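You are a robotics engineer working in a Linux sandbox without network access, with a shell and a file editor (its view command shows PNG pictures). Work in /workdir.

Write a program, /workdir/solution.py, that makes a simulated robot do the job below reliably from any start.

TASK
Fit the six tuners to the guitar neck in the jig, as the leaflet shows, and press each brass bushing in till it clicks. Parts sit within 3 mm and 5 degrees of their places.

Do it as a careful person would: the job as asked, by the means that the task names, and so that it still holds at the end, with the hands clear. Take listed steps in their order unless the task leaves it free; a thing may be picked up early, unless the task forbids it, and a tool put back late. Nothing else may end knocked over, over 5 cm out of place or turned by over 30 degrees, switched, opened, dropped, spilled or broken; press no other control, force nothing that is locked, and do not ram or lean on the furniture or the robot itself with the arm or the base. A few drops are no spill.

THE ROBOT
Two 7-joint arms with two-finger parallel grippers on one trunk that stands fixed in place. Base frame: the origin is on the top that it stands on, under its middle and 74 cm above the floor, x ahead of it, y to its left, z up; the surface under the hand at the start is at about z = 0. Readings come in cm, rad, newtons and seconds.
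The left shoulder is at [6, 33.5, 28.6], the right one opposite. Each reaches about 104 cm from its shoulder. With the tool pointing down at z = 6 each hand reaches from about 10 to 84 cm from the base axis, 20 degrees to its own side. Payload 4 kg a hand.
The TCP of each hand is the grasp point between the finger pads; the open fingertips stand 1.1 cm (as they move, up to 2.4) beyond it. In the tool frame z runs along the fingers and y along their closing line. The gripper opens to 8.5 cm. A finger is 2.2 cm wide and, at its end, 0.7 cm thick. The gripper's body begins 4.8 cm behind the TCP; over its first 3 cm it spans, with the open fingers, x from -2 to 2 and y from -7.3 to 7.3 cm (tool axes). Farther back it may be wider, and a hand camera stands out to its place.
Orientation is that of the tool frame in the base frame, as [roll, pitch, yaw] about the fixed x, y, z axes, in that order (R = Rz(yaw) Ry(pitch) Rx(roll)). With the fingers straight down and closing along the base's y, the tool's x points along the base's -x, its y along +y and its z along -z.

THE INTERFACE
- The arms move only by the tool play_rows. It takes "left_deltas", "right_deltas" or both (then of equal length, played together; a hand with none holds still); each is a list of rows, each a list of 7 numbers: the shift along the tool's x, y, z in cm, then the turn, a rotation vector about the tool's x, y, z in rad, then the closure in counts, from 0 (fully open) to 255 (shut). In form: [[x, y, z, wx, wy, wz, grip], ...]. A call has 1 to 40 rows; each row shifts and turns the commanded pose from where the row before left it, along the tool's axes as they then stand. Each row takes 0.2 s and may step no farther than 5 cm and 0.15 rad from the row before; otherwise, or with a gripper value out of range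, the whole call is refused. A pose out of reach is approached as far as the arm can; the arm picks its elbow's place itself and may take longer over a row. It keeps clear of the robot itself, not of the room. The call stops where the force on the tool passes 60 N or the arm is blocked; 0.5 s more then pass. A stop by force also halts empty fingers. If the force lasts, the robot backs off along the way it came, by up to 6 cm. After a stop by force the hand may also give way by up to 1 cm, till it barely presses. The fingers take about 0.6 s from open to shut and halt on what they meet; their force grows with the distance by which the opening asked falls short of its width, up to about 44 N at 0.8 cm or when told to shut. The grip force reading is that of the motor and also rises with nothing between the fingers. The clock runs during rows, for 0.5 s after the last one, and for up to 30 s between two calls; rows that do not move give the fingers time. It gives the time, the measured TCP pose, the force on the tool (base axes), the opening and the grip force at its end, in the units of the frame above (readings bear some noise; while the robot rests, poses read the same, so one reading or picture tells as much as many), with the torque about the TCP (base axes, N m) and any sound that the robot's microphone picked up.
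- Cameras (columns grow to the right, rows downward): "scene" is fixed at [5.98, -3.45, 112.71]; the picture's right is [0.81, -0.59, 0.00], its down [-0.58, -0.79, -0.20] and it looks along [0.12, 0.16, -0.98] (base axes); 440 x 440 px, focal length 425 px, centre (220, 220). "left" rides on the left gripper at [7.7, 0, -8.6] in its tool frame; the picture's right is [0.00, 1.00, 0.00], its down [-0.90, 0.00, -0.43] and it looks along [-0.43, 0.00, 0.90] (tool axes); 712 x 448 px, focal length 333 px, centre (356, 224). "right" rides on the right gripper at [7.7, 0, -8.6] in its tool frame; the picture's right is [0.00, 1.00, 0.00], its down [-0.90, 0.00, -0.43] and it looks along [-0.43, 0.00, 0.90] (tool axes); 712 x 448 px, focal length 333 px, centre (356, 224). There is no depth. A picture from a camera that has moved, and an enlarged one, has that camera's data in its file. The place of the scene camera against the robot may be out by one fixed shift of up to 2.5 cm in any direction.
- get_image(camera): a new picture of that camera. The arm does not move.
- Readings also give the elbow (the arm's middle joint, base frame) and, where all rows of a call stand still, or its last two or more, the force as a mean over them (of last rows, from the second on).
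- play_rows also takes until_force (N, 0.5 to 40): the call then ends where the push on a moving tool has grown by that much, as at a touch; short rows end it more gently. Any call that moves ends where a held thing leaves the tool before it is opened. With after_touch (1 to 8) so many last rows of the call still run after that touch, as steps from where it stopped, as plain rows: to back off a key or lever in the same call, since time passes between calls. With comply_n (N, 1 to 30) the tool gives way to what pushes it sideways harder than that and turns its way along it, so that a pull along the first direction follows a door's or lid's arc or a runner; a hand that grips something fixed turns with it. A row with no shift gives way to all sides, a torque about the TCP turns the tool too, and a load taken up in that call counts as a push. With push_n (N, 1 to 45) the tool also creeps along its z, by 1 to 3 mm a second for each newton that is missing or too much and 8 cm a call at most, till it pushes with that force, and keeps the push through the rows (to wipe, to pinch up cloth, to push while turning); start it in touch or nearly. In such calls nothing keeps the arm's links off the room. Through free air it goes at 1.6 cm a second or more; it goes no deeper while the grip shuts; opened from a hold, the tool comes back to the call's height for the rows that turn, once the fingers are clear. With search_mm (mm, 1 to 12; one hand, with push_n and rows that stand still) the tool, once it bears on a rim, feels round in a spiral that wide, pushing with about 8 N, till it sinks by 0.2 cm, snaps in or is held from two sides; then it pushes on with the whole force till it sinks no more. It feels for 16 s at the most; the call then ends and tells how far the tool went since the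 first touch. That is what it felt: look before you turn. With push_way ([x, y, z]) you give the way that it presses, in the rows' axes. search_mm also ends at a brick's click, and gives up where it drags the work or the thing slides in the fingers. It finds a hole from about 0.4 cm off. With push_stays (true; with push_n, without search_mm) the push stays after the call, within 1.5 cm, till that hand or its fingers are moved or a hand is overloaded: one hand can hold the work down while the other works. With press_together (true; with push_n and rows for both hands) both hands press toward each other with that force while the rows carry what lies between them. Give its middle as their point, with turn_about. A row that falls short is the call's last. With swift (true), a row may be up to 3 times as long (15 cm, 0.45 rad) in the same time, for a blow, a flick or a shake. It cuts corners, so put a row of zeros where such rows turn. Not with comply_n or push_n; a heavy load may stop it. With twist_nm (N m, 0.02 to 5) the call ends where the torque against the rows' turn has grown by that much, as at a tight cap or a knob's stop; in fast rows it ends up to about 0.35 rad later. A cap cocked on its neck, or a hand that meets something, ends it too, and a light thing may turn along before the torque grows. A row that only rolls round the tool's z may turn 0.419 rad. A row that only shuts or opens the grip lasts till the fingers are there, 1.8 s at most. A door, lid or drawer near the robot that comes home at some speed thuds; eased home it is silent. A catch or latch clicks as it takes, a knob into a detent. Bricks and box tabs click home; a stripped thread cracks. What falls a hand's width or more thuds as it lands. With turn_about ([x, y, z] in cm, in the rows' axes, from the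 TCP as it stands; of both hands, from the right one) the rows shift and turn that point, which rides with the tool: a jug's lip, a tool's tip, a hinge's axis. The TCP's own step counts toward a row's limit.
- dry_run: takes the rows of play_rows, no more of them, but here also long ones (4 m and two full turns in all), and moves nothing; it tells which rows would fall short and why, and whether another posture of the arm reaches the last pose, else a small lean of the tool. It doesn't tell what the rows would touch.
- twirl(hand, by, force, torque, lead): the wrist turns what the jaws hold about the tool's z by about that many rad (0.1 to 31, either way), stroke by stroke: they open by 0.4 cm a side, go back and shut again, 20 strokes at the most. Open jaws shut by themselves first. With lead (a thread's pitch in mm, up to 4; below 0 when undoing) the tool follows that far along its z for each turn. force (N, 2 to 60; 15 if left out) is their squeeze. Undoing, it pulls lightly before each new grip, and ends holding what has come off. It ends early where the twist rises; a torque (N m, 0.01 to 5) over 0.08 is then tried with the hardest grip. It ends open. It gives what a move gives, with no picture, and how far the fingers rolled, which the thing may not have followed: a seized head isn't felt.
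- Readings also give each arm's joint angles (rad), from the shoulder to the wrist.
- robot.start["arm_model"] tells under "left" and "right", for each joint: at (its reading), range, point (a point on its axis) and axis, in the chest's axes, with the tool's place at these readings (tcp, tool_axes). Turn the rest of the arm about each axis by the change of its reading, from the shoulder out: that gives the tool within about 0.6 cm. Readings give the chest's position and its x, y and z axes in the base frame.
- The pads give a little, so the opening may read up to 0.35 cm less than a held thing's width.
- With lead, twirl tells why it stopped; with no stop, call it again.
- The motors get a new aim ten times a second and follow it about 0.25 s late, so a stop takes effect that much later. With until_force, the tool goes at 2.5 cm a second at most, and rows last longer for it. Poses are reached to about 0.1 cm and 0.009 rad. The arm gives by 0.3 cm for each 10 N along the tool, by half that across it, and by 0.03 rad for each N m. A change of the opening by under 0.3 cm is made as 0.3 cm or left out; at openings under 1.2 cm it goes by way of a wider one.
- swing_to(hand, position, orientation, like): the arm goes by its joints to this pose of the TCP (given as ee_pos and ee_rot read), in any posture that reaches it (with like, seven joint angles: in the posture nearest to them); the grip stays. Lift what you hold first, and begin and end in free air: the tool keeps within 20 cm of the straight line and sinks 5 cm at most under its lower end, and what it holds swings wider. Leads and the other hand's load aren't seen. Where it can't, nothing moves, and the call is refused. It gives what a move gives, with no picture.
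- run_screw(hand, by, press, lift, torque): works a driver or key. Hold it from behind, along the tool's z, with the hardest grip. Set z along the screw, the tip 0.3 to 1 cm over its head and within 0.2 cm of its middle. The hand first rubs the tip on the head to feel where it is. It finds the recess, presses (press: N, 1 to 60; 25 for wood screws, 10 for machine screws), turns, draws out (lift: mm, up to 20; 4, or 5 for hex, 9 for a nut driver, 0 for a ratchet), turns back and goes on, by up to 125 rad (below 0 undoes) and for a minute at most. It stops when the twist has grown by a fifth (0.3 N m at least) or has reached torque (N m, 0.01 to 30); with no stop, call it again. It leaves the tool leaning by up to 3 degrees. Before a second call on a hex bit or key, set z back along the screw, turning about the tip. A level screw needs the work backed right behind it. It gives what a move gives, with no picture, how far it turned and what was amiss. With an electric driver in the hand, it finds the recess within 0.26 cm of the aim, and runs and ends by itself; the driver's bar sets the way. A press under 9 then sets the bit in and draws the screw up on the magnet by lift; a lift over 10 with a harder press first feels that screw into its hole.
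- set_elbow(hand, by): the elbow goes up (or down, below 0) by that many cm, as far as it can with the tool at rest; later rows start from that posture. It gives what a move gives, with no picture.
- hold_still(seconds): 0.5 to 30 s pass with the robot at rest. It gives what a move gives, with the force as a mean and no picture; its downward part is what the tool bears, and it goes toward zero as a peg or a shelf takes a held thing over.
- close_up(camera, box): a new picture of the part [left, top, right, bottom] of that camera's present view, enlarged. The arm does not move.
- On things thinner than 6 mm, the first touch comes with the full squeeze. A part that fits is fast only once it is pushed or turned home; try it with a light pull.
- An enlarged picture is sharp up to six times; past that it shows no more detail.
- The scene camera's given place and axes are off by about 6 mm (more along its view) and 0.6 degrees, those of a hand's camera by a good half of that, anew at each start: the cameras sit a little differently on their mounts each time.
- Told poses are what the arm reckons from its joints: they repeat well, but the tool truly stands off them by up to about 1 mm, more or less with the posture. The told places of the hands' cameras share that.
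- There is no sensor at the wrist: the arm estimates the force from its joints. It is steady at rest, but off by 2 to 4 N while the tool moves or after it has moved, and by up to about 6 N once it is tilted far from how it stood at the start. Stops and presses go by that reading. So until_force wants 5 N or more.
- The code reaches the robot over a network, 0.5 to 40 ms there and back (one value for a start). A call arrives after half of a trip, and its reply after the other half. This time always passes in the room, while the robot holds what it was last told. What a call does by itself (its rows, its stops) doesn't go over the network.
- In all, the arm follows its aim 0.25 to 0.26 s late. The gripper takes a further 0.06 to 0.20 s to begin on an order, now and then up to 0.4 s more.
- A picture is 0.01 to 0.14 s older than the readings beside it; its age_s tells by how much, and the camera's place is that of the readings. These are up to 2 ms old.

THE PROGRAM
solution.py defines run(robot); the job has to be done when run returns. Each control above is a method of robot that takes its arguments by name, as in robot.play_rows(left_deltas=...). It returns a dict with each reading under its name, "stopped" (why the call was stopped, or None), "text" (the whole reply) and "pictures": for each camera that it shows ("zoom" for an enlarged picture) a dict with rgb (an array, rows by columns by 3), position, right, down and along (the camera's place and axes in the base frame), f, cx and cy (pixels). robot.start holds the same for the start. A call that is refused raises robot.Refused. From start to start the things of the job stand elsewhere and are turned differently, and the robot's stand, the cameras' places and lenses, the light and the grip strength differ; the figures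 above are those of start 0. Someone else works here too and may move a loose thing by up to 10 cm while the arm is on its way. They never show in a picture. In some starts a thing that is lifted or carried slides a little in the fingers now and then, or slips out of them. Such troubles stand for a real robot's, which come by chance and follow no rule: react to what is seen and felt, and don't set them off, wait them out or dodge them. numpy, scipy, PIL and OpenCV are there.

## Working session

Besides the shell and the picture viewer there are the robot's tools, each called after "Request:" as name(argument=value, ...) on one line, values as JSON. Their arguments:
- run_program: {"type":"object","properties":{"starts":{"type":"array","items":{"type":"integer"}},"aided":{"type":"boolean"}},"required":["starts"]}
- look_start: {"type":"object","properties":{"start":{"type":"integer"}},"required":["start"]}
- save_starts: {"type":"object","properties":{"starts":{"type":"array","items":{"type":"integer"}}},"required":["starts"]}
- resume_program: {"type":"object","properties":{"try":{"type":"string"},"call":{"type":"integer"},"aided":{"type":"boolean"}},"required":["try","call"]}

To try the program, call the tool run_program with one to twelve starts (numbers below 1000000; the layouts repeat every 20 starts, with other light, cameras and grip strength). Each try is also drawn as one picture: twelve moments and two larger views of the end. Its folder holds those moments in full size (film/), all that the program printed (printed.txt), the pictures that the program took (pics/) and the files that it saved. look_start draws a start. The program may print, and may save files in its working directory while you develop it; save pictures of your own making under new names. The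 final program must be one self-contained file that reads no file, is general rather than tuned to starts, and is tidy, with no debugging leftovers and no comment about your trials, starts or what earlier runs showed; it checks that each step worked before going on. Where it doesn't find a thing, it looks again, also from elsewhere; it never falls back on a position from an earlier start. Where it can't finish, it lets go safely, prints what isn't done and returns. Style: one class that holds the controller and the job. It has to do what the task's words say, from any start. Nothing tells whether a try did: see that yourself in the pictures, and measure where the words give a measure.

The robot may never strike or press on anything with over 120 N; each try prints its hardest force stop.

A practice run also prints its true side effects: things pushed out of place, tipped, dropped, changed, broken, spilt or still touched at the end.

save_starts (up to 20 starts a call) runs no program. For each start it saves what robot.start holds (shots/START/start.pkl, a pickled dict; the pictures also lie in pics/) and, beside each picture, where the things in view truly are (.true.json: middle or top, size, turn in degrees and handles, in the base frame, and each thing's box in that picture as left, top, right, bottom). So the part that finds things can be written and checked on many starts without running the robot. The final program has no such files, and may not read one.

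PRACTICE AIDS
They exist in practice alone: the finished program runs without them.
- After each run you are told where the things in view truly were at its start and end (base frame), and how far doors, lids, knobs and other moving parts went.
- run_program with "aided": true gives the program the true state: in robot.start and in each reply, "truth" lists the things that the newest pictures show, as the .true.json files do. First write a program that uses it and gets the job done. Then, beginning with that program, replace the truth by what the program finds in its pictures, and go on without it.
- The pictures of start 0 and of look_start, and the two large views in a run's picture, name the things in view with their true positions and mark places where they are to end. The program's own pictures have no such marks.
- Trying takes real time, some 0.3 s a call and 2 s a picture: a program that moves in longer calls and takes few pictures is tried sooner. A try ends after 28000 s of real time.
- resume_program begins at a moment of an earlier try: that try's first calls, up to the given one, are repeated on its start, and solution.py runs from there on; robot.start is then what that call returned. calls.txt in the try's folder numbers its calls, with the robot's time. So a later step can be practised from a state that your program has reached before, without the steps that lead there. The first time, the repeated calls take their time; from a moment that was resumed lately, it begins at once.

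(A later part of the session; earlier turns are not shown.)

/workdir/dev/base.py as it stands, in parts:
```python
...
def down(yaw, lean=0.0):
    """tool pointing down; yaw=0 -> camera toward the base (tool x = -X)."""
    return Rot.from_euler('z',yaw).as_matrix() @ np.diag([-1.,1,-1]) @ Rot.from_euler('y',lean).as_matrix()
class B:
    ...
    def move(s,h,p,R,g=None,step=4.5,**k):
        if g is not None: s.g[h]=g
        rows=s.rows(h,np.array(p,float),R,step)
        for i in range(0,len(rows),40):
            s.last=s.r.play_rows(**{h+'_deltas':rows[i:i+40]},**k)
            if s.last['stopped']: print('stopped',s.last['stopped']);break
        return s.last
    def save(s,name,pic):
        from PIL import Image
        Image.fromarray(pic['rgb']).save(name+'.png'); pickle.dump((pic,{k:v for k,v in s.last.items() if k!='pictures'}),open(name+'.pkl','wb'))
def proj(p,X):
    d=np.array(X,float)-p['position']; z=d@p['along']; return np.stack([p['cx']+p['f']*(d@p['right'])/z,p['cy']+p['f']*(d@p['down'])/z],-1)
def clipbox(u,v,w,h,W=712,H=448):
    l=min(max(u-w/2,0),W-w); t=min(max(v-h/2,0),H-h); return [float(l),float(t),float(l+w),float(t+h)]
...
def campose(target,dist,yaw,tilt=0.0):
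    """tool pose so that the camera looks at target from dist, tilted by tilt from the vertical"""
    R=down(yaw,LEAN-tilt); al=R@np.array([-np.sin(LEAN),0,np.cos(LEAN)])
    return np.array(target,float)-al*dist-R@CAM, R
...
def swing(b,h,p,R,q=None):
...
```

View /workdir/pics/a.png

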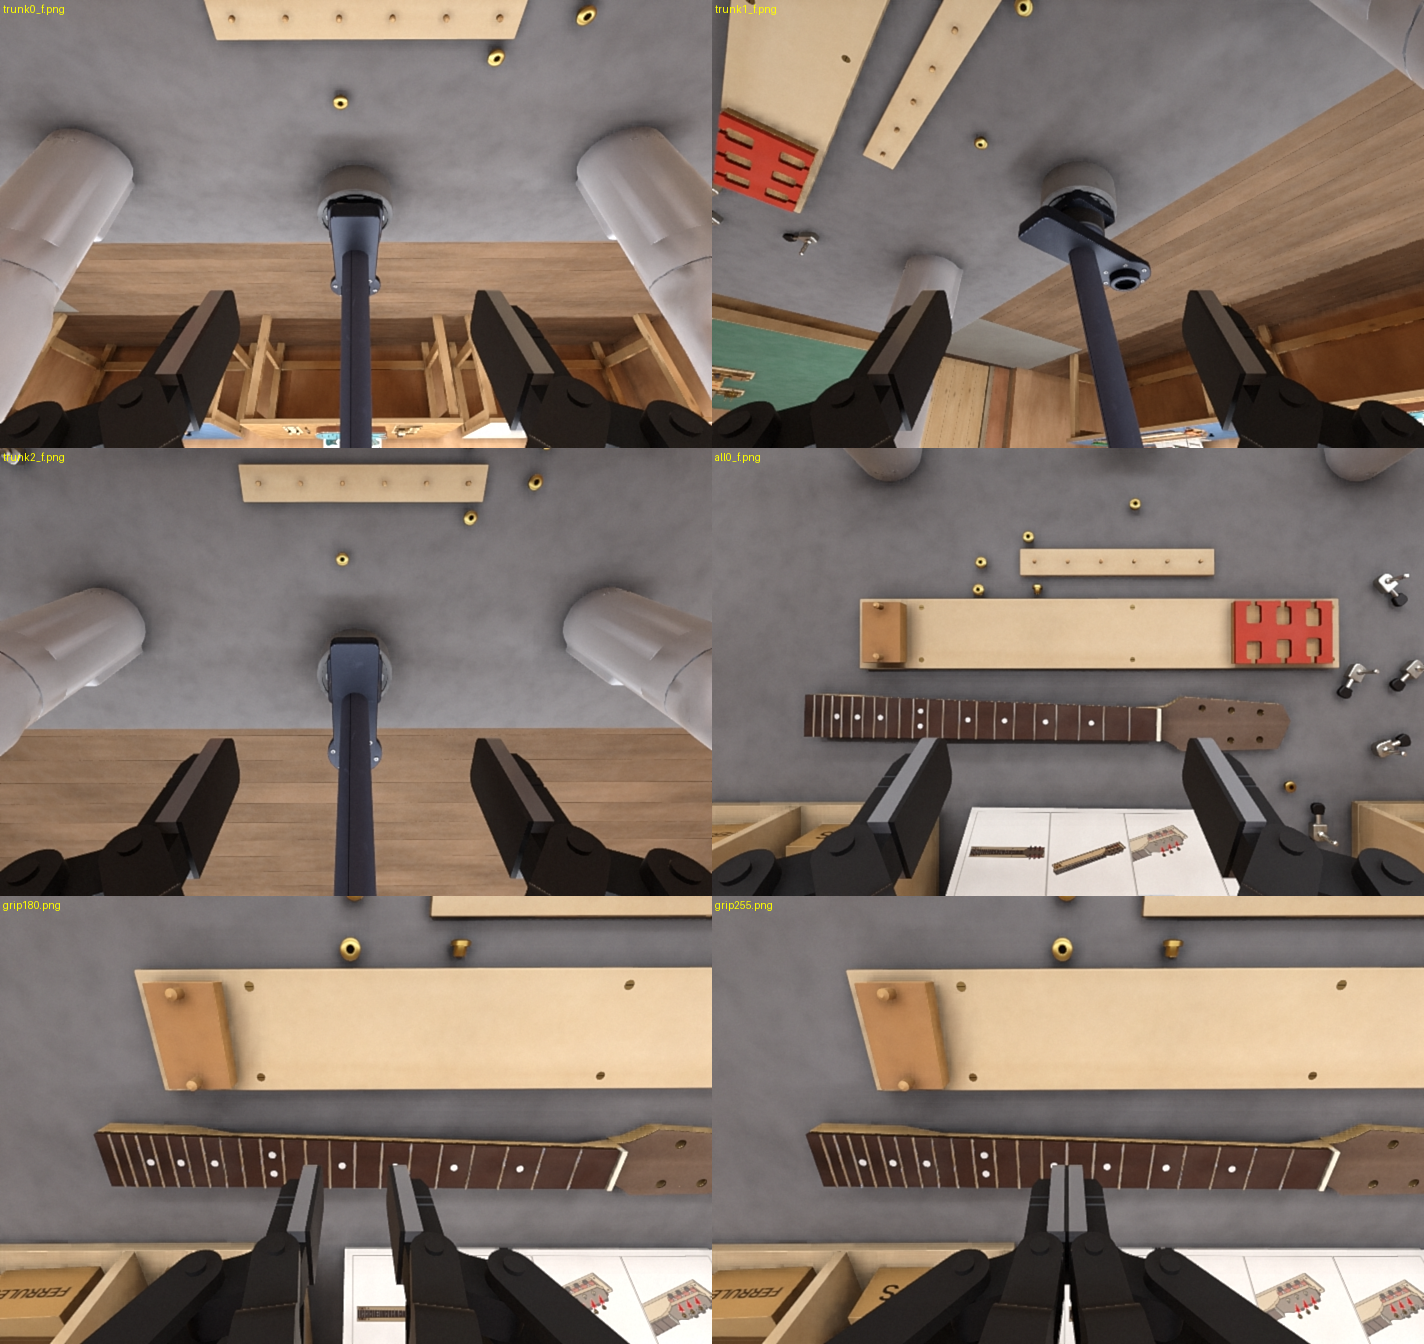

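```bash
cd /workdir; cat > dev/vis.py <<'E'
import numpy as np, cv2, pickle
from scipy.spatial.transform import Rotation as Rot
from scipy.optimize import least_squares
from scipy.ndimage import map_coordinates, gaussian_filter1d
class Cam:
    def __init__(s,pic,fix=np.zeros(6)):
        s.pic=pic; R=np.stack([pic['right'],pic['down'],pic['along']],1); R=Rot.from_matrix(R).as_matrix()
        s.p=pic['position']+R@fix[:3]; s.R=R@Rot.from_rotvec(fix[3:]).as_matrix(); s.f=pic['f']; s.c=np.array([pic['cx'],pic['cy']])-.5
    def proj(s,X):
        d=(X-s.p)@s.R; return s.c+s.f*d[...,:2]/d[...,2:]
    def back(s,uv,z):
        uv=np.asarray(uv,float); d=np.concatenate([(uv-s.c)/s.f,np.ones(uv.shape[:-1]+(1,))],-1)@s.R.T
        return s.p+d*((z-s.p[2])/d[...,2:])
def load(f): return pickle.load(open(f,'rb'))[0]
def ortho(cam,c,size,z,res=50,yaw=0):
    """top view: columns = +u (yaw direction), rows = -v"""
    u=(np.arange(int(size[0]*res))+.5)/res-size[0]/2; v=size[1]/2-(np.arange(int(size[1]*res))+.5)/res
    U,V=np.meshgrid(u,v); X=np.stack([c[0]+U*np.cos(yaw)-V*np.sin(yaw),c[1]+U*np.sin(yaw)+V*np.cos(yaw),U*0+z],-1)
    uv=cam.proj(X).astype(np.float32); return cv2.remap(cam.pic['rgb'],uv[...,0],uv[...,1],cv2.INTER_LINEAR)
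def grid(im,res,size):
    im=im.copy(); H,W=im.shape[:2]
    for u in range(-int(size[0]/2),int(size[0]/2)+1):
        x=int(round(W/2+u*res)); im[:,x%W]=im[:,x%W]*.6+np.array([0,100,100]); cv2.putText(im,str(u),(x+2,12),0,.4,(0,255,255))
    for v in range(-int(size[1]/2),int(size[1]/2)+1):
        y=int(round(H/2-v*res)); im[y%H]=im[y%H]*.6+np.array([0,100,100]); cv2.putText(im,str(v),(2,y-2),0,.4,(0,255,255))
    return im
E
python3 - <<'E'
import sys; sys.path.insert(0,'dev')
from vis import *
from PIL import Image
c=Cam(load('runs/007_start0/nest0.pkl'))
Image.fromarray(grid(ortho(c,[33,20.6],(16,11),1.8,70,np.pi/2),70,(16,11))).save('pics/a.png')
E
```

```text
(no output)
```

View /workdir/pics/a.png

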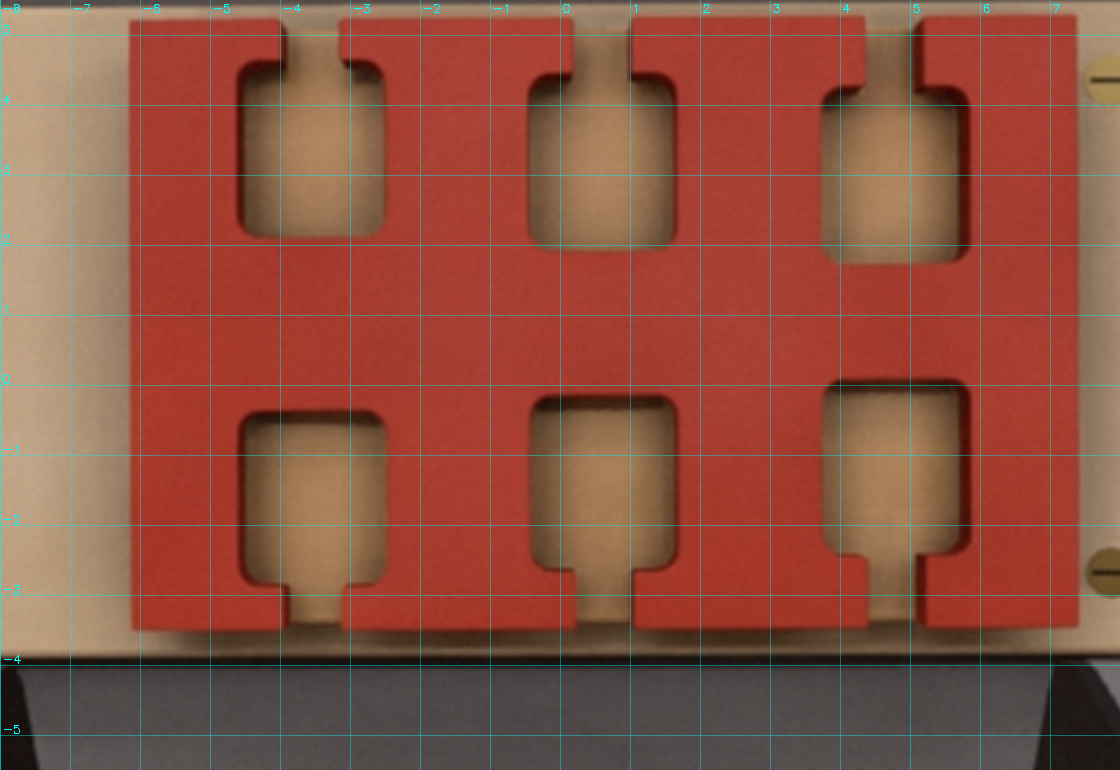

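```bash
cd /workdir; cat >> dev/vis.py <<'E'
def seg(a,b,step=.15,trim=0.0):
    a=np.array(a,float);b=np.array(b,float);L=np.linalg.norm(b-a);n=max(1,int((L-2*trim)/step));t=(trim+(np.arange(n)+.5)/n*(L-2*trim))/L
    return a+t[:,None]*(b-a),np.tile((b-a)/L,(n,1))
def search(img,uv,n,reach,mode):
    """offset along n of the best edge; mode: -1 falling, +1 rising, 0 any colour change"""
    s=np.arange(-reach-2,reach+2.01,.5); t=np.stack([-n[:,1],n[:,0]],1)
    prof=0
    for k in (-1.5,0,1.5):
        P=(uv[:,None]+s[None,:,None]*n[:,None]+k*t[:,None]).astype(np.float32)
        prof=prof+cv2.remap(img,P[...,0],P[...,1],cv2.INTER_LINEAR,borderValue=np.nan)/3
    g=gaussian_filter1d(prof,2.0,axis=1,order=1,mode='nearest')*2
    g=np.sqrt((g**2).sum(2)) if g.ndim==3 else (np.abs(g) if mode==0 else g*mode)
    g=np.nan_to_num(g[:,3:-3]); s=s[3:-3]
    pk=(g[:,1:-1]>=g[:,:-2])&(g[:,1:-1]>g[:,2:])
    sc=np.where(pk,g[:,1:-1],0)*np.exp(-.5*(s[1:-1]/reach)**2)
    i=sc.argmax(1)+1; r=np.arange(len(uv)); a,b,c=g[r,i-1],g[r,i],g[r,i+1]
    return s[i]+.25*(a-c)/np.minimum(a-2*b+c,-1e-9),np.where(sc.max(1)>0,b,0)
E
cat > dev/fitnest.py <<'E'
import sys; sys.path.insert(0,'/workdir/dev')
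from vis import *
from PIL import Image
np.set_printoptions(precision=3,suppress=True,linewidth=170)
names='u0 u1 hw pitch v0 v1 v2 pl pw sw zt depth'.split()
g0=np.array([6.5,6.5,4.2,4.0,1.2,1.0,.8,2.4,2.05,.8,2.65,.6])
def model(g):
    u0,u1,hw,pitch,v0,v1,v2,pl,pw,sw,zt,dp=g; P=[];N=[]
    def add(a,b,n,k):
        t=(np.arange(k)+.5)/k; P.append(np.array(a)+t[:,None]*(np.array(b)-np.array(a))); N.append(np.tile(n,(k,1)))
    add([-u0,-hw+.3],[-u0,hw-.3],[-1,0],30); add([u1,-hw+.3],[u1,hw-.3],[1,0],30)
    for s in (1,-1):
        for a,b in ((-6.2,-4.7),(-3.3,-.7),(.7,3.3),(4.7,6.2)): add([a,s*hw],[b,s*hw],[0,s],8)
        for u,v in ((-pitch,v0),(0,v1),(pitch,v2)):
            add([u-.6,s*v],[u+.6,s*v],[0,s],8)
            for e in (1,-1):
                add([u+e*pw/2,s*(v+.5)],[u+e*pw/2,s*(v+pl-.5)],[-e,0],8)
                add([u+e*.5,s*(v+pl)],[u+e*.7,s*(v+pl)],[0,-s],2)
                add([u+e*sw/2,s*(v+pl+.2)],[u+e*sw/2,s*(hw-.1)],[-e,0],2)
    return np.concatenate(P),np.concatenate(N).astype(float)
pics=[load(f'runs/007_start0/nest{i}.pkl') for i in range(8)]+[load(f'runs/006_start0/nest{i}.pkl') for i in range(2)]
def red(p):
    a=p['rgb'].astype(np.float32); return (a[...,0]-a[...,1])/(a[...,0]+a[...,1]+10)
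ims=[p['rgb'].astype(np.float32) for p in pics]
x=np.concatenate([[32.2,21.2,np.pi/2],np.zeros(6),g0,np.zeros(3*len(pics))])
def world(x,k):
    c=Cam(pics[k],x[3:9]); c.p=c.p+x[21+3*k:24+3*k]; g=x[9:21]; P,N=model(g); R=Rot.from_euler('z',x[2]).as_matrix()
    X=np.c_[P,P[:,0]*0]@R.T+[x[0],x[1],g[10]]; N=np.c_[N,P[:,0]*0]@R.T
    return c,X,N
for reach in (14,14,8,8,4,3,3):
    obs=[]
    for k in range(len(pics)):
        c,X,N=world(x,k); vis=((c.p-X)*N).sum(1)>0
        Xs=X-np.outer(vis,[0,0,x[20]])
        uv=c.proj(Xs); T=np.cross([0,0,1],N); t=c.proj(Xs+.01*T)-uv; n=np.stack([t[:,1],-t[:,0]],1); n/=np.linalg.norm(n,axis=1)[:,None]
        n*=np.sign(((c.proj(Xs+.01*N)-uv)*n).sum(1))[:,None]
        d,w=search(red(pics[k]),uv,n,reach,-1); obs.append((vis,uv+d[:,None]*n,n,w>.02))
    def res(x):
        r=[]
        for k,(vis,m,n,ok) in enumerate(obs):
            c,X,N=world(x,k); r.append((((c.proj(X-np.outer(vis,[0,0,x[20]]))-m)*n).sum(1))[ok])
        return np.concatenate(r+[x[21:]/.05*3])
    o=least_squares(res,x,loss='cauchy',f_scale=reach/6); x=o.x
    print(reach,np.median(np.abs(o.fun)),x[:9]); print(dict(zip(names,x[9:21].round(3).tolist())))
print(x[21:].reshape(-1,3))
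out=[]
for k,(vis,m,n,ok) in enumerate(obs[:6]):
    c,X,N=world(x,k); im=pics[k]['rgb'].copy()
    for p in c.proj(X-np.outer(vis,[0,0,x[20]])): cv2.circle(im,tuple(np.round(p*16).astype(int).tolist()),12,(0,255,255),-1,cv2.LINE_AA,4)
    out.append(im)
Image.fromarray(np.vstack([np.hstack(out[i:i+2]) for i in (0,2,4)])).save('pics/a.png')
E
python3 dev/fitnest.py
```

```text
14 0.1900534592760579 [32.159 21.042  1.57  -0.009  0.007 -0.167  0.001 -0.005  0.006]
{'u0': 6.527, 'u1': 6.524, 'hw': 4.228, 'pitch': 4.025, 'v0': 1.215, 'v1': 1.015, 'v2': 0.812, 'pl': 2.41, 'pw': 2.031, 'sw': 0.794, 'zt': 2.655, 'depth': 0.472}
14 0.18745959992693564 [32.161 21.043  1.569 -0.007  0.007 -0.163  0.001 -0.005  0.006]
{'u0': 6.526, 'u1': 6.524, 'hw': 4.228, 'pitch': 4.025, 'v0': 1.215, 'v1': 1.015, 'v2': 0.811, 'pl': 2.412, 'pw': 2.03, 'sw': 0.792, 'zt': 2.653, 'depth': 0.47}
8 0.181257586791472 [32.16  21.04   1.57  -0.014  0.007 -0.171  0.001 -0.004  0.006]
{'u0': 6.529, 'u1': 6.527, 'hw': 4.231, 'pitch': 4.026, 'v0': 1.216, 'v1': 1.015, 'v2': 0.812, 'pl': 2.412, 'pw': 2.031, 'sw': 0.792, 'zt': 2.643, 'depth': 0.469}
8 0.17997133714972757 [32.16  21.04   1.57  -0.015  0.006 -0.171  0.001 -0.004  0.006]
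{'u0': 6.529, 'u1': 6.527, 'hw': 4.231, 'pitch': 4.026, 'v0': 1.216, 'v1': 1.015, 'v2': 0.812, 'pl': 2.412, 'pw': 2.031, 'sw': 0.792, 'zt': 2.643, 'depth': 0.469}
4 0.16616480881210738 [32.156 21.034  1.57  -0.021 -0.007 -0.162  0.001 -0.004  0.005]
{'u0': 6.53, 'u1': 6.529, 'hw': 4.233, 'pitch': 4.027, 'v0': 1.216, 'v1': 1.016, 'v2': 0.813, 'pl': 2.408, 'pw': 2.031, 'sw': 0.791, 'zt': 2.614, 'depth': 0.465}
3 0.15970128635342873 [32.155 21.033  1.571 -0.023 -0.015 -0.15   0.001 -0.004  0.005]
{'u0': 6.528, 'u1': 6.527, 'hw': 4.231, 'pitch': 4.025, 'v0': 1.216, 'v1': 1.016, 'v2': 0.813, 'pl': 2.404, 'pw': 2.03, 'sw': 0.79, 'zt': 2.606, 'depth': 0.462}
3 0.1587034657137836 [32.155 21.033  1.571 -0.023 -0.015 -0.15   0.001 -0.004  0.005]
{'u0': 6.528, 'u1': 6.527, 'hw': 4.231, 'pitch': 4.025, 'v0': 1.216, 'v1': 1.016, 'v2': 0.813, 'pl': 2.404, 'pw': 2.03, 'sw': 0.79, 'zt': 2.606, 'depth': 0.462}
[[-0.001 -0.054 -0.065]
 [ 0.006 -0.003 -0.038]
 [-0.024 -0.04  -0.052]
 [ 0.002 -0.005 -0.033]
 [ 0.007 -0.002  0.005]
 [-0.007  0.002 -0.063]
 [ 0.042  0.005  0.003]
 [ 0.001 -0.059  0.001]
 [-0.101  0.01   0.002]
 [-0.006  0.034 -0.002]]
```

View /workdir/pics/a.png

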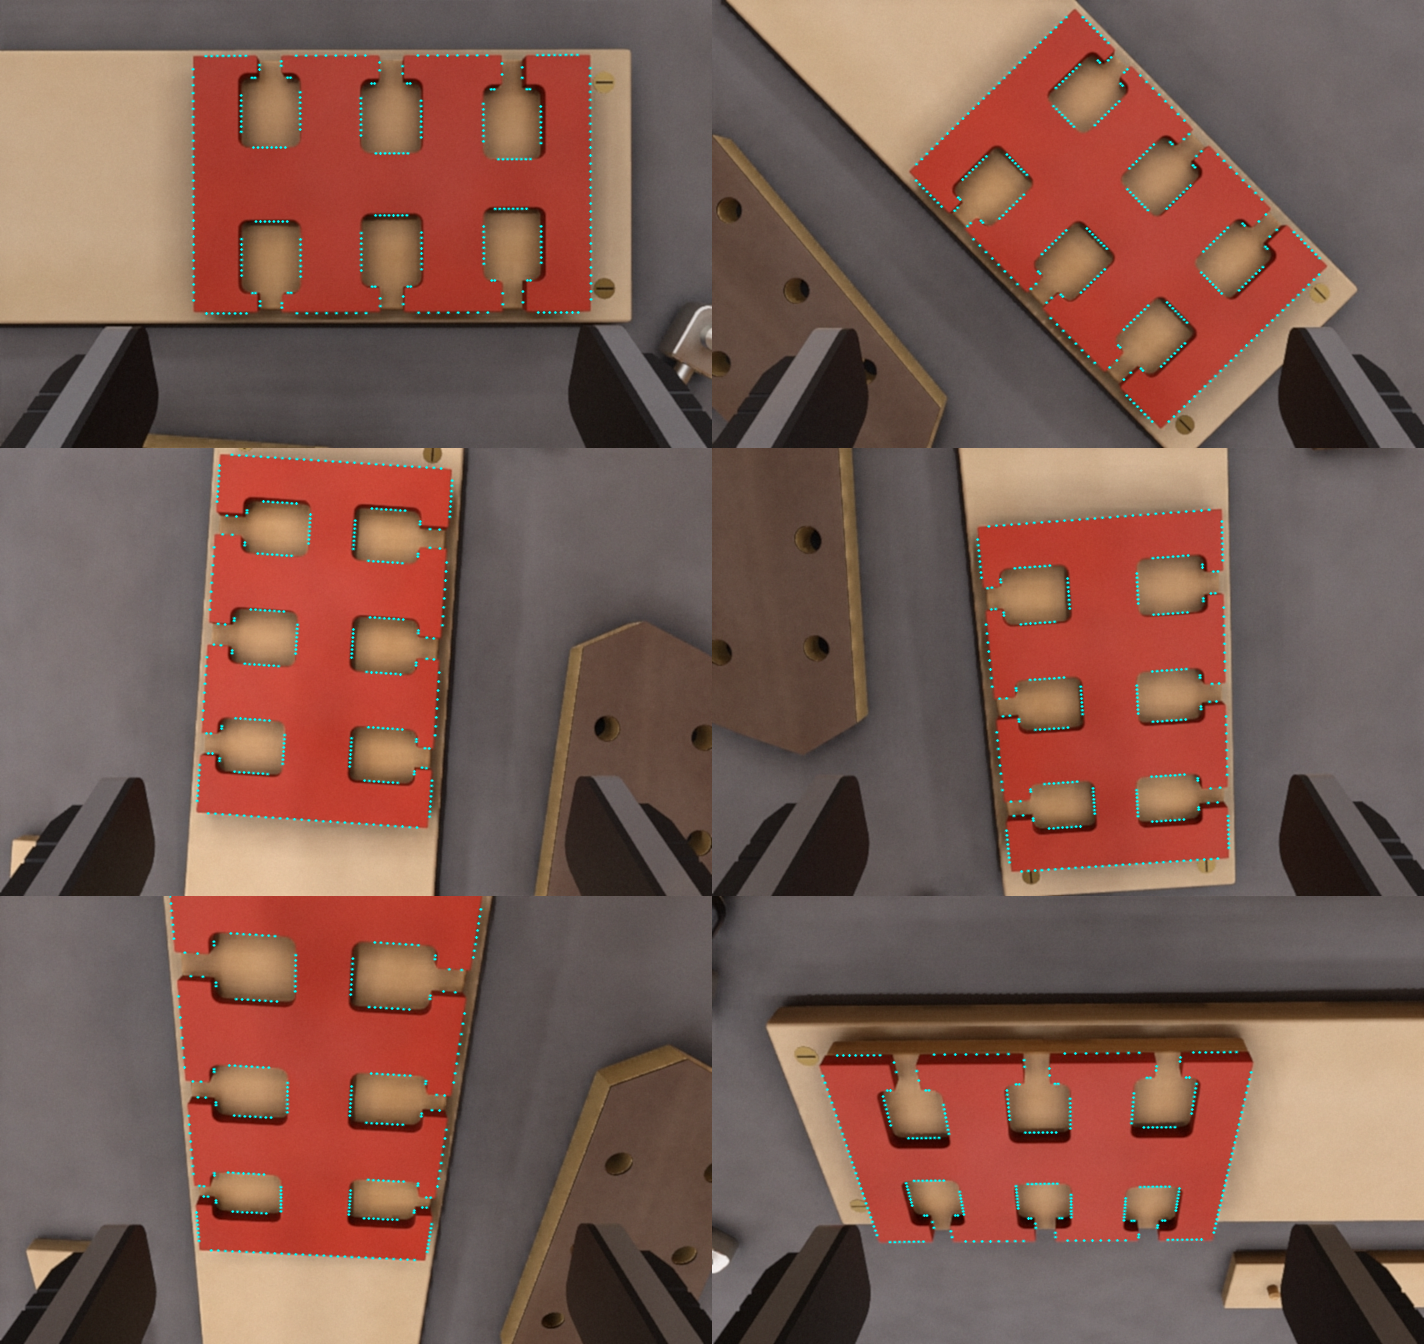

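```bash
cd /workdir; python3 - <<'E'
import sys; sys.path.insert(0,'dev')
from vis import *
from PIL import Image
fix=np.array([-.02,-.01,-.15,.001,-.004,.005])
out=[]
y=np.radians(9+90)
for i,z in ((0,1.0),(1,1.0),(2,1.0),(3,1.0)):
    c=Cam(load(f'runs/007_start0/tun{i}.pkl'),fix)
    out.append(grid(ortho(c,[42.8,51],(7,5),z,110,y),110,(7,5)))
Image.fromarray(np.vstack([np.hstack(out[:2]),np.hstack(out[2:])])).save('pics/a.png')
y=np.radians(88)
out=[]
for f in ('006_start0/head0','007_start0/head1'):
    c=Cam(load(f'runs/{f}.pkl'),fix)
    out.append(grid(ortho(c,[45.1,14.5],(24,9),1.4,62,y),62,(24,9)))
c=Cam(load(f'runs/007_start0/all0_f.pkl'))
out.append(grid(ortho(c,[44.2,-10.2],(72,10),2.6,20.67,y),20.67,(72,10)))
Image.fromarray(np.vstack(out)).save('pics/b.png')
E
```

```text
(no output)
```

View /workdir/pics/a.png

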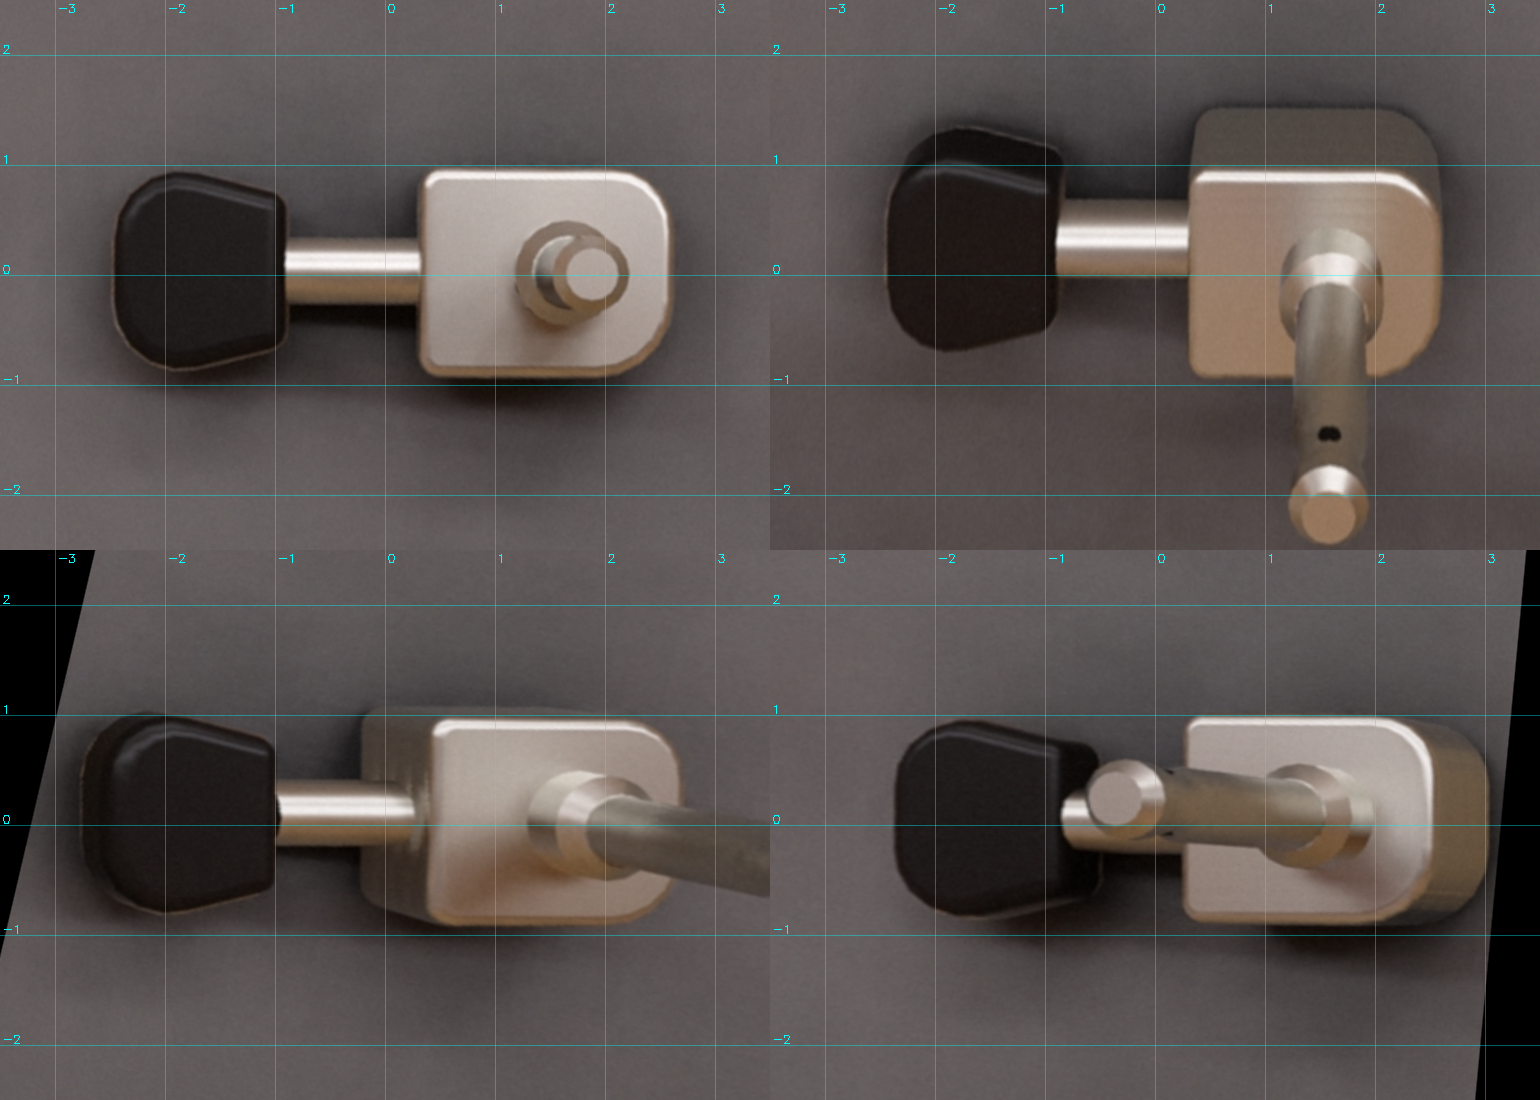

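View /workdir/pics/b.png

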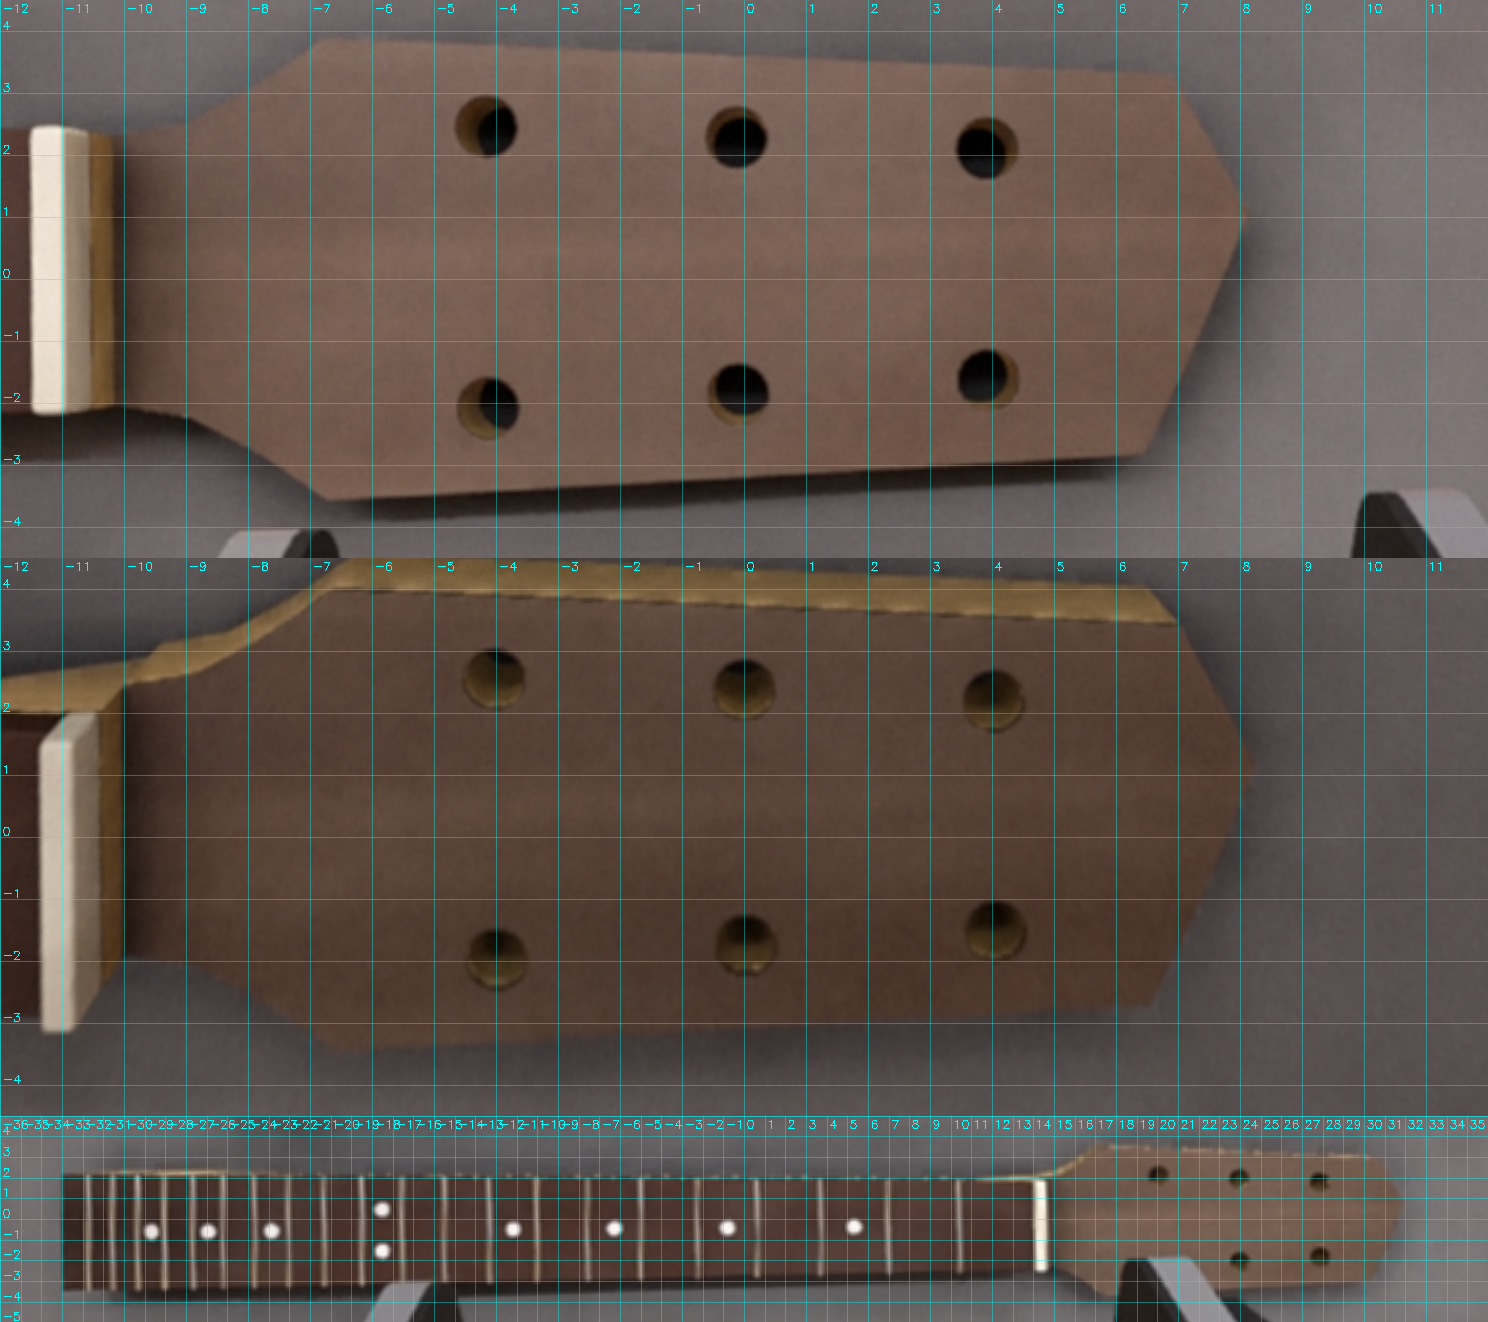

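```bash
cd /workdir
cat > solution.py <<'E'
import sys,os,time
sys.path.insert(0,'/workdir/dev')
from base import *
def run(robot):
    b=B(robot)
    def pic(h,name,box=None):
        r=robot.get_image(camera=h) if box is None else robot.close_up(camera=h,box=box)
        b.save(name,list(r['pictures'].values())[0])
    swing(b,'left',[40,45,30],down(0.6))
    swing(b,'right',[35,-8,22],down(0.0))
    p,R=campose([35,-8,32],52,-np.pi/2,1.45)
    swing(b,'left',p,R)
    for g in (0,200):
        b.move('right',[35,-8,22],down(0),g=g); b.last=robot.hold_still(seconds=.5)
        pic('left',f'side{g}',[156,90,556,342])
    swing(b,'right',[35,-8,22],down(-np.pi/2))
    for g in (0,120,200):
        b.move('right',[35,-8,22],down(-np.pi/2),g=g); b.last=robot.hold_still(seconds=.5)
        pic('left',f'front{g}',[156,90,556,342])
    pic('left','tips',clipbox(356,160,119,75))
    pic('left','whole')
    swing(b,'right',[18,-30,12],down(-np.pi/2)) or swing(b,'right',[33,-15,12],down(-np.pi/2))
    for g in (200,100):
        b.move('right',[32,-15,4.6],down(-np.pi/2),g=g); b.last=robot.hold_still(seconds=.5)
        b.move('right',[32,-15,2.5],down(-np.pi/2),step=.1,until_force=5); print(b.last['text'])
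        b.last=robot.hold_still(seconds=.5); print(b.last['right_ee_pos'],b.last['right_contact_force'])
    b.move('right',[32,-15,10],down(-np.pi/2))
E
```

```text
(no output)
```

Request:
run_program(starts=[0])

```text
start 0: the program ran to its end; ended at 63 s after 31 calls; force stops 0; side effects: none; picture: runs/008_start0/film.png
truly, at the start (base frame, cm): fretted guitar neck middle [44.2, -10.2, 1.4], turned -92.0 degrees; tuner middle [47.7, 37.3, 1.9], turned -159.0 degrees; tuner middle [26.2, 37.3, 1.9], turned 131.0 degrees; tuner middle [38.1, 39.3, 1.9], turned 45.0 degrees; tuner middle [58.3, 26.9, 1.9], turned -90.0 degrees; tuner middle [38.9, 31.6, 1.9], turned 60.0 degrees; tuner middle [42.8, 51.0, 1.9], turned 9.0 degrees; brass bushing middle [53.4, 22.9, 0.6], turned 84.0 degrees; brass bushing middle [26.1, -20.3, 0.6], turned 69.0 degrees; brass bushing middle [26.0, -12.1, 0.7], turned 88.0 degrees; fret wire carton middle [65.2, 60.0, 4.2], turned -88.0 degrees; nut blanks carton middle [65.2, 42.0, 4.2], turned -93.0 degrees; leaflet middle [66.2, -0.3, 13.3], turned -91.0 degrees
truly, at the end (base frame, cm): fretted guitar neck middle [44.2, -10.2, 1.4], turned -92.0 degrees; tuner middle [47.7, 37.3, 1.9], turned -159.0 degrees; tuner middle [26.2, 37.3, 1.9], turned 131.0 degrees; tuner middle [38.1, 39.3, 1.9], turned 45.0 degrees; tuner middle [58.3, 26.9, 1.9], turned -90.0 degrees; tuner middle [38.9, 31.6, 1.9], turned 60.0 degrees; tuner middle [42.8, 51.0, 1.9], turned 9.0 degrees; brass bushing middle [22.3, -19.9, 0.6], turned 104.0 degrees; brass bushing middle [18.8, -13.4, 0.6], turned -64.0 degrees; brass bushing middle [26.1, -20.3, 0.6], turned 69.0 degrees; brass bushing middle [26.0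, -12.1, 0.7], turned 88.0 degrees; leaflet middle [66.2, -0.3, 13.3], turned -91.0 degrees; dots carton middle [65.2, -36.0, 4.2], turned -90.0 degrees; strap pins carton middle [65.2, -43.0, 21.0], turned -98.0 degrees
    0.01  0.  ] None
swing right [35 -8 22] dt 5.6 err [0.02 0.02 0.  ] [-0.01  0.   -0.   -0.   -0.    0.    0.  ] None
no ik [18, -30, 12]
swing right [ 33 -15  12] dt 2.7 err [-0.01  0.01 -0.03] [ 0.01  0.    0.   -0.    0.    0.   -0.  ] None
stopped stopped in row 12 (right hand): the force on the tool changed by as much as was asked; the commanded pose now lies on the row's line, as far along as the tool got
t: 53.7
left_ee_pos: [34.97, 32.25, 40.19]
left_ee_rot: [3.142, 1.009, 1.569]
left_contact_force: [-0.6, 3.4, 1.9]
left_torque: [-0.09, -0.2, 0.02]
left_opening: 8.52
left_finger_force: 0.0
left_joint angles: [-0.712, 0.237, 0.014, 1.754, -0.726, 1.873, -0.794]
left_elbow: [13.11, 39.9, 69.5]
right_ee_pos: [32.0, -14.98, 3.61]
right_ee_rot: [3.14, -0.002, 1.572]
right_contact_force: [-0.7, 0.6, 1.3]
right_torque: [-0.06, -0.11, 0.23]
right_opening: 1.84
right_finger_force: 0.0
right_joint angles: [0.597, 0.548, -0.005, 2.281, 0.009, 0.311, 0.962]
right_elbow: [24.39, -21.1, 64.5]
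right joints allow a turn about the tool's z of: [5.411, -3.316]
chest position: [-0.01, 0.01, 28.58]
chest axes: [[1.0, 0.0, 0.0], [0.0, 1.0, 0.0], [0.0, 0.0, 1.0]]
stopped in row 12 (right hand): the force on the tool changed by as much as was asked; the commanded pose now lies on the row's line, as far along as the tool got
[32.0, -14.98, 3.61] [-0.7, 0.6, 1.1]
stopped stopped in row 16 (right hand): the force on the tool changed by as much as was asked; the commanded pose now lies on the row's line, as far along as the tool got
t: 60.8
left_ee_pos: [34.97, 32.25, 40.19]
left_ee_rot: [3.142, 1.009, 1.569]
left_contact_force: [-0.6, 3.5, 1.9]
left_torque: [-0.09, -0.19, 0.01]
left_opening: 8.52
left_finger_force: 0.0
left_joint angles: [-0.712, 0.237, 0.014, 1.754, -0.726, 1.873, -0.794]
left_elbow: [13.11, 39.9, 69.5]
right_ee_pos: [31.97, -15.01, 3.26]
right_ee_rot: [-3.138, 0.005, 1.573]
right_contact_force: [-1.7, 1.1, 1.2]
right_torque: [-0.09, -0.29, 0.01]
right_opening: 5.24
right_finger_force: 0.2
right_joint angles: [0.602, 0.56, -0.003, 2.278, 0.014, 0.309, 0.955]
right_elbow: [24.81, -20.8, 64.2]
right joints allow a turn about the tool's z of: [5.411, -3.316]
chest position: [-0.01, 0.01, 28.58]
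chest axes: [[1.0, 0.0, 0.0], [0.0, 1.0, 0.0], [0.0, 0.0, 1.0]]
stopped in row 16 (right hand): the force on the tool changed by as much as was asked; the commanded pose now lies on the row's line, as far along as the tool got
[31.99, -15.01, 3.26] [-1.5, 1.3, 1.0]
```

```bash
cd /workdir; python3 - <<'E'
import sys; sys.path.insert(0,'dev')
from vis import *
from PIL import Image
fix=np.array([-.02,-.01,-.15,.001,-.004,.005])
out=[]
for n in ('side200','front0','front120','front200'):
    c=Cam(load(f'runs/008_start0/{n}.pkl'),fix); res=20; size=(24,40)
    u=(np.arange(size[0]*res)+.5)/res-size[0]/2; v=size[1]/2-(np.arange(size[1]*res)+.5)/res
    U,V=np.meshgrid(u,v); X=np.stack([35-U,U*0-8,22+V+15],-1)
    uv=c.proj(X).astype(np.float32); im=cv2.remap(c.pic['rgb'],uv[...,0],uv[...,1],cv2.INTER_LINEAR)
    im=(255*(im/255.)**.55).astype(np.uint8)
    for k in range(-12,13,2):
        x=min(int(240+k*res),479); im[:,x]=im[:,x]*.6+np.array([0,100,100]); cv2.putText(im,str(k),(x+2,12),0,.4,(0,255,255))
    for k in range(-4,36,2):
        y=int(400-(k-15)*res); im[y]=im[y]*.6+np.array([0,100,100]); cv2.putText(im,str(k),(2,y-2),0,.4,(0,255,255))
    out.append(im)
Image.fromarray(np.hstack(out)).save('pics/a.png')
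E
```

```text
(no output)
```

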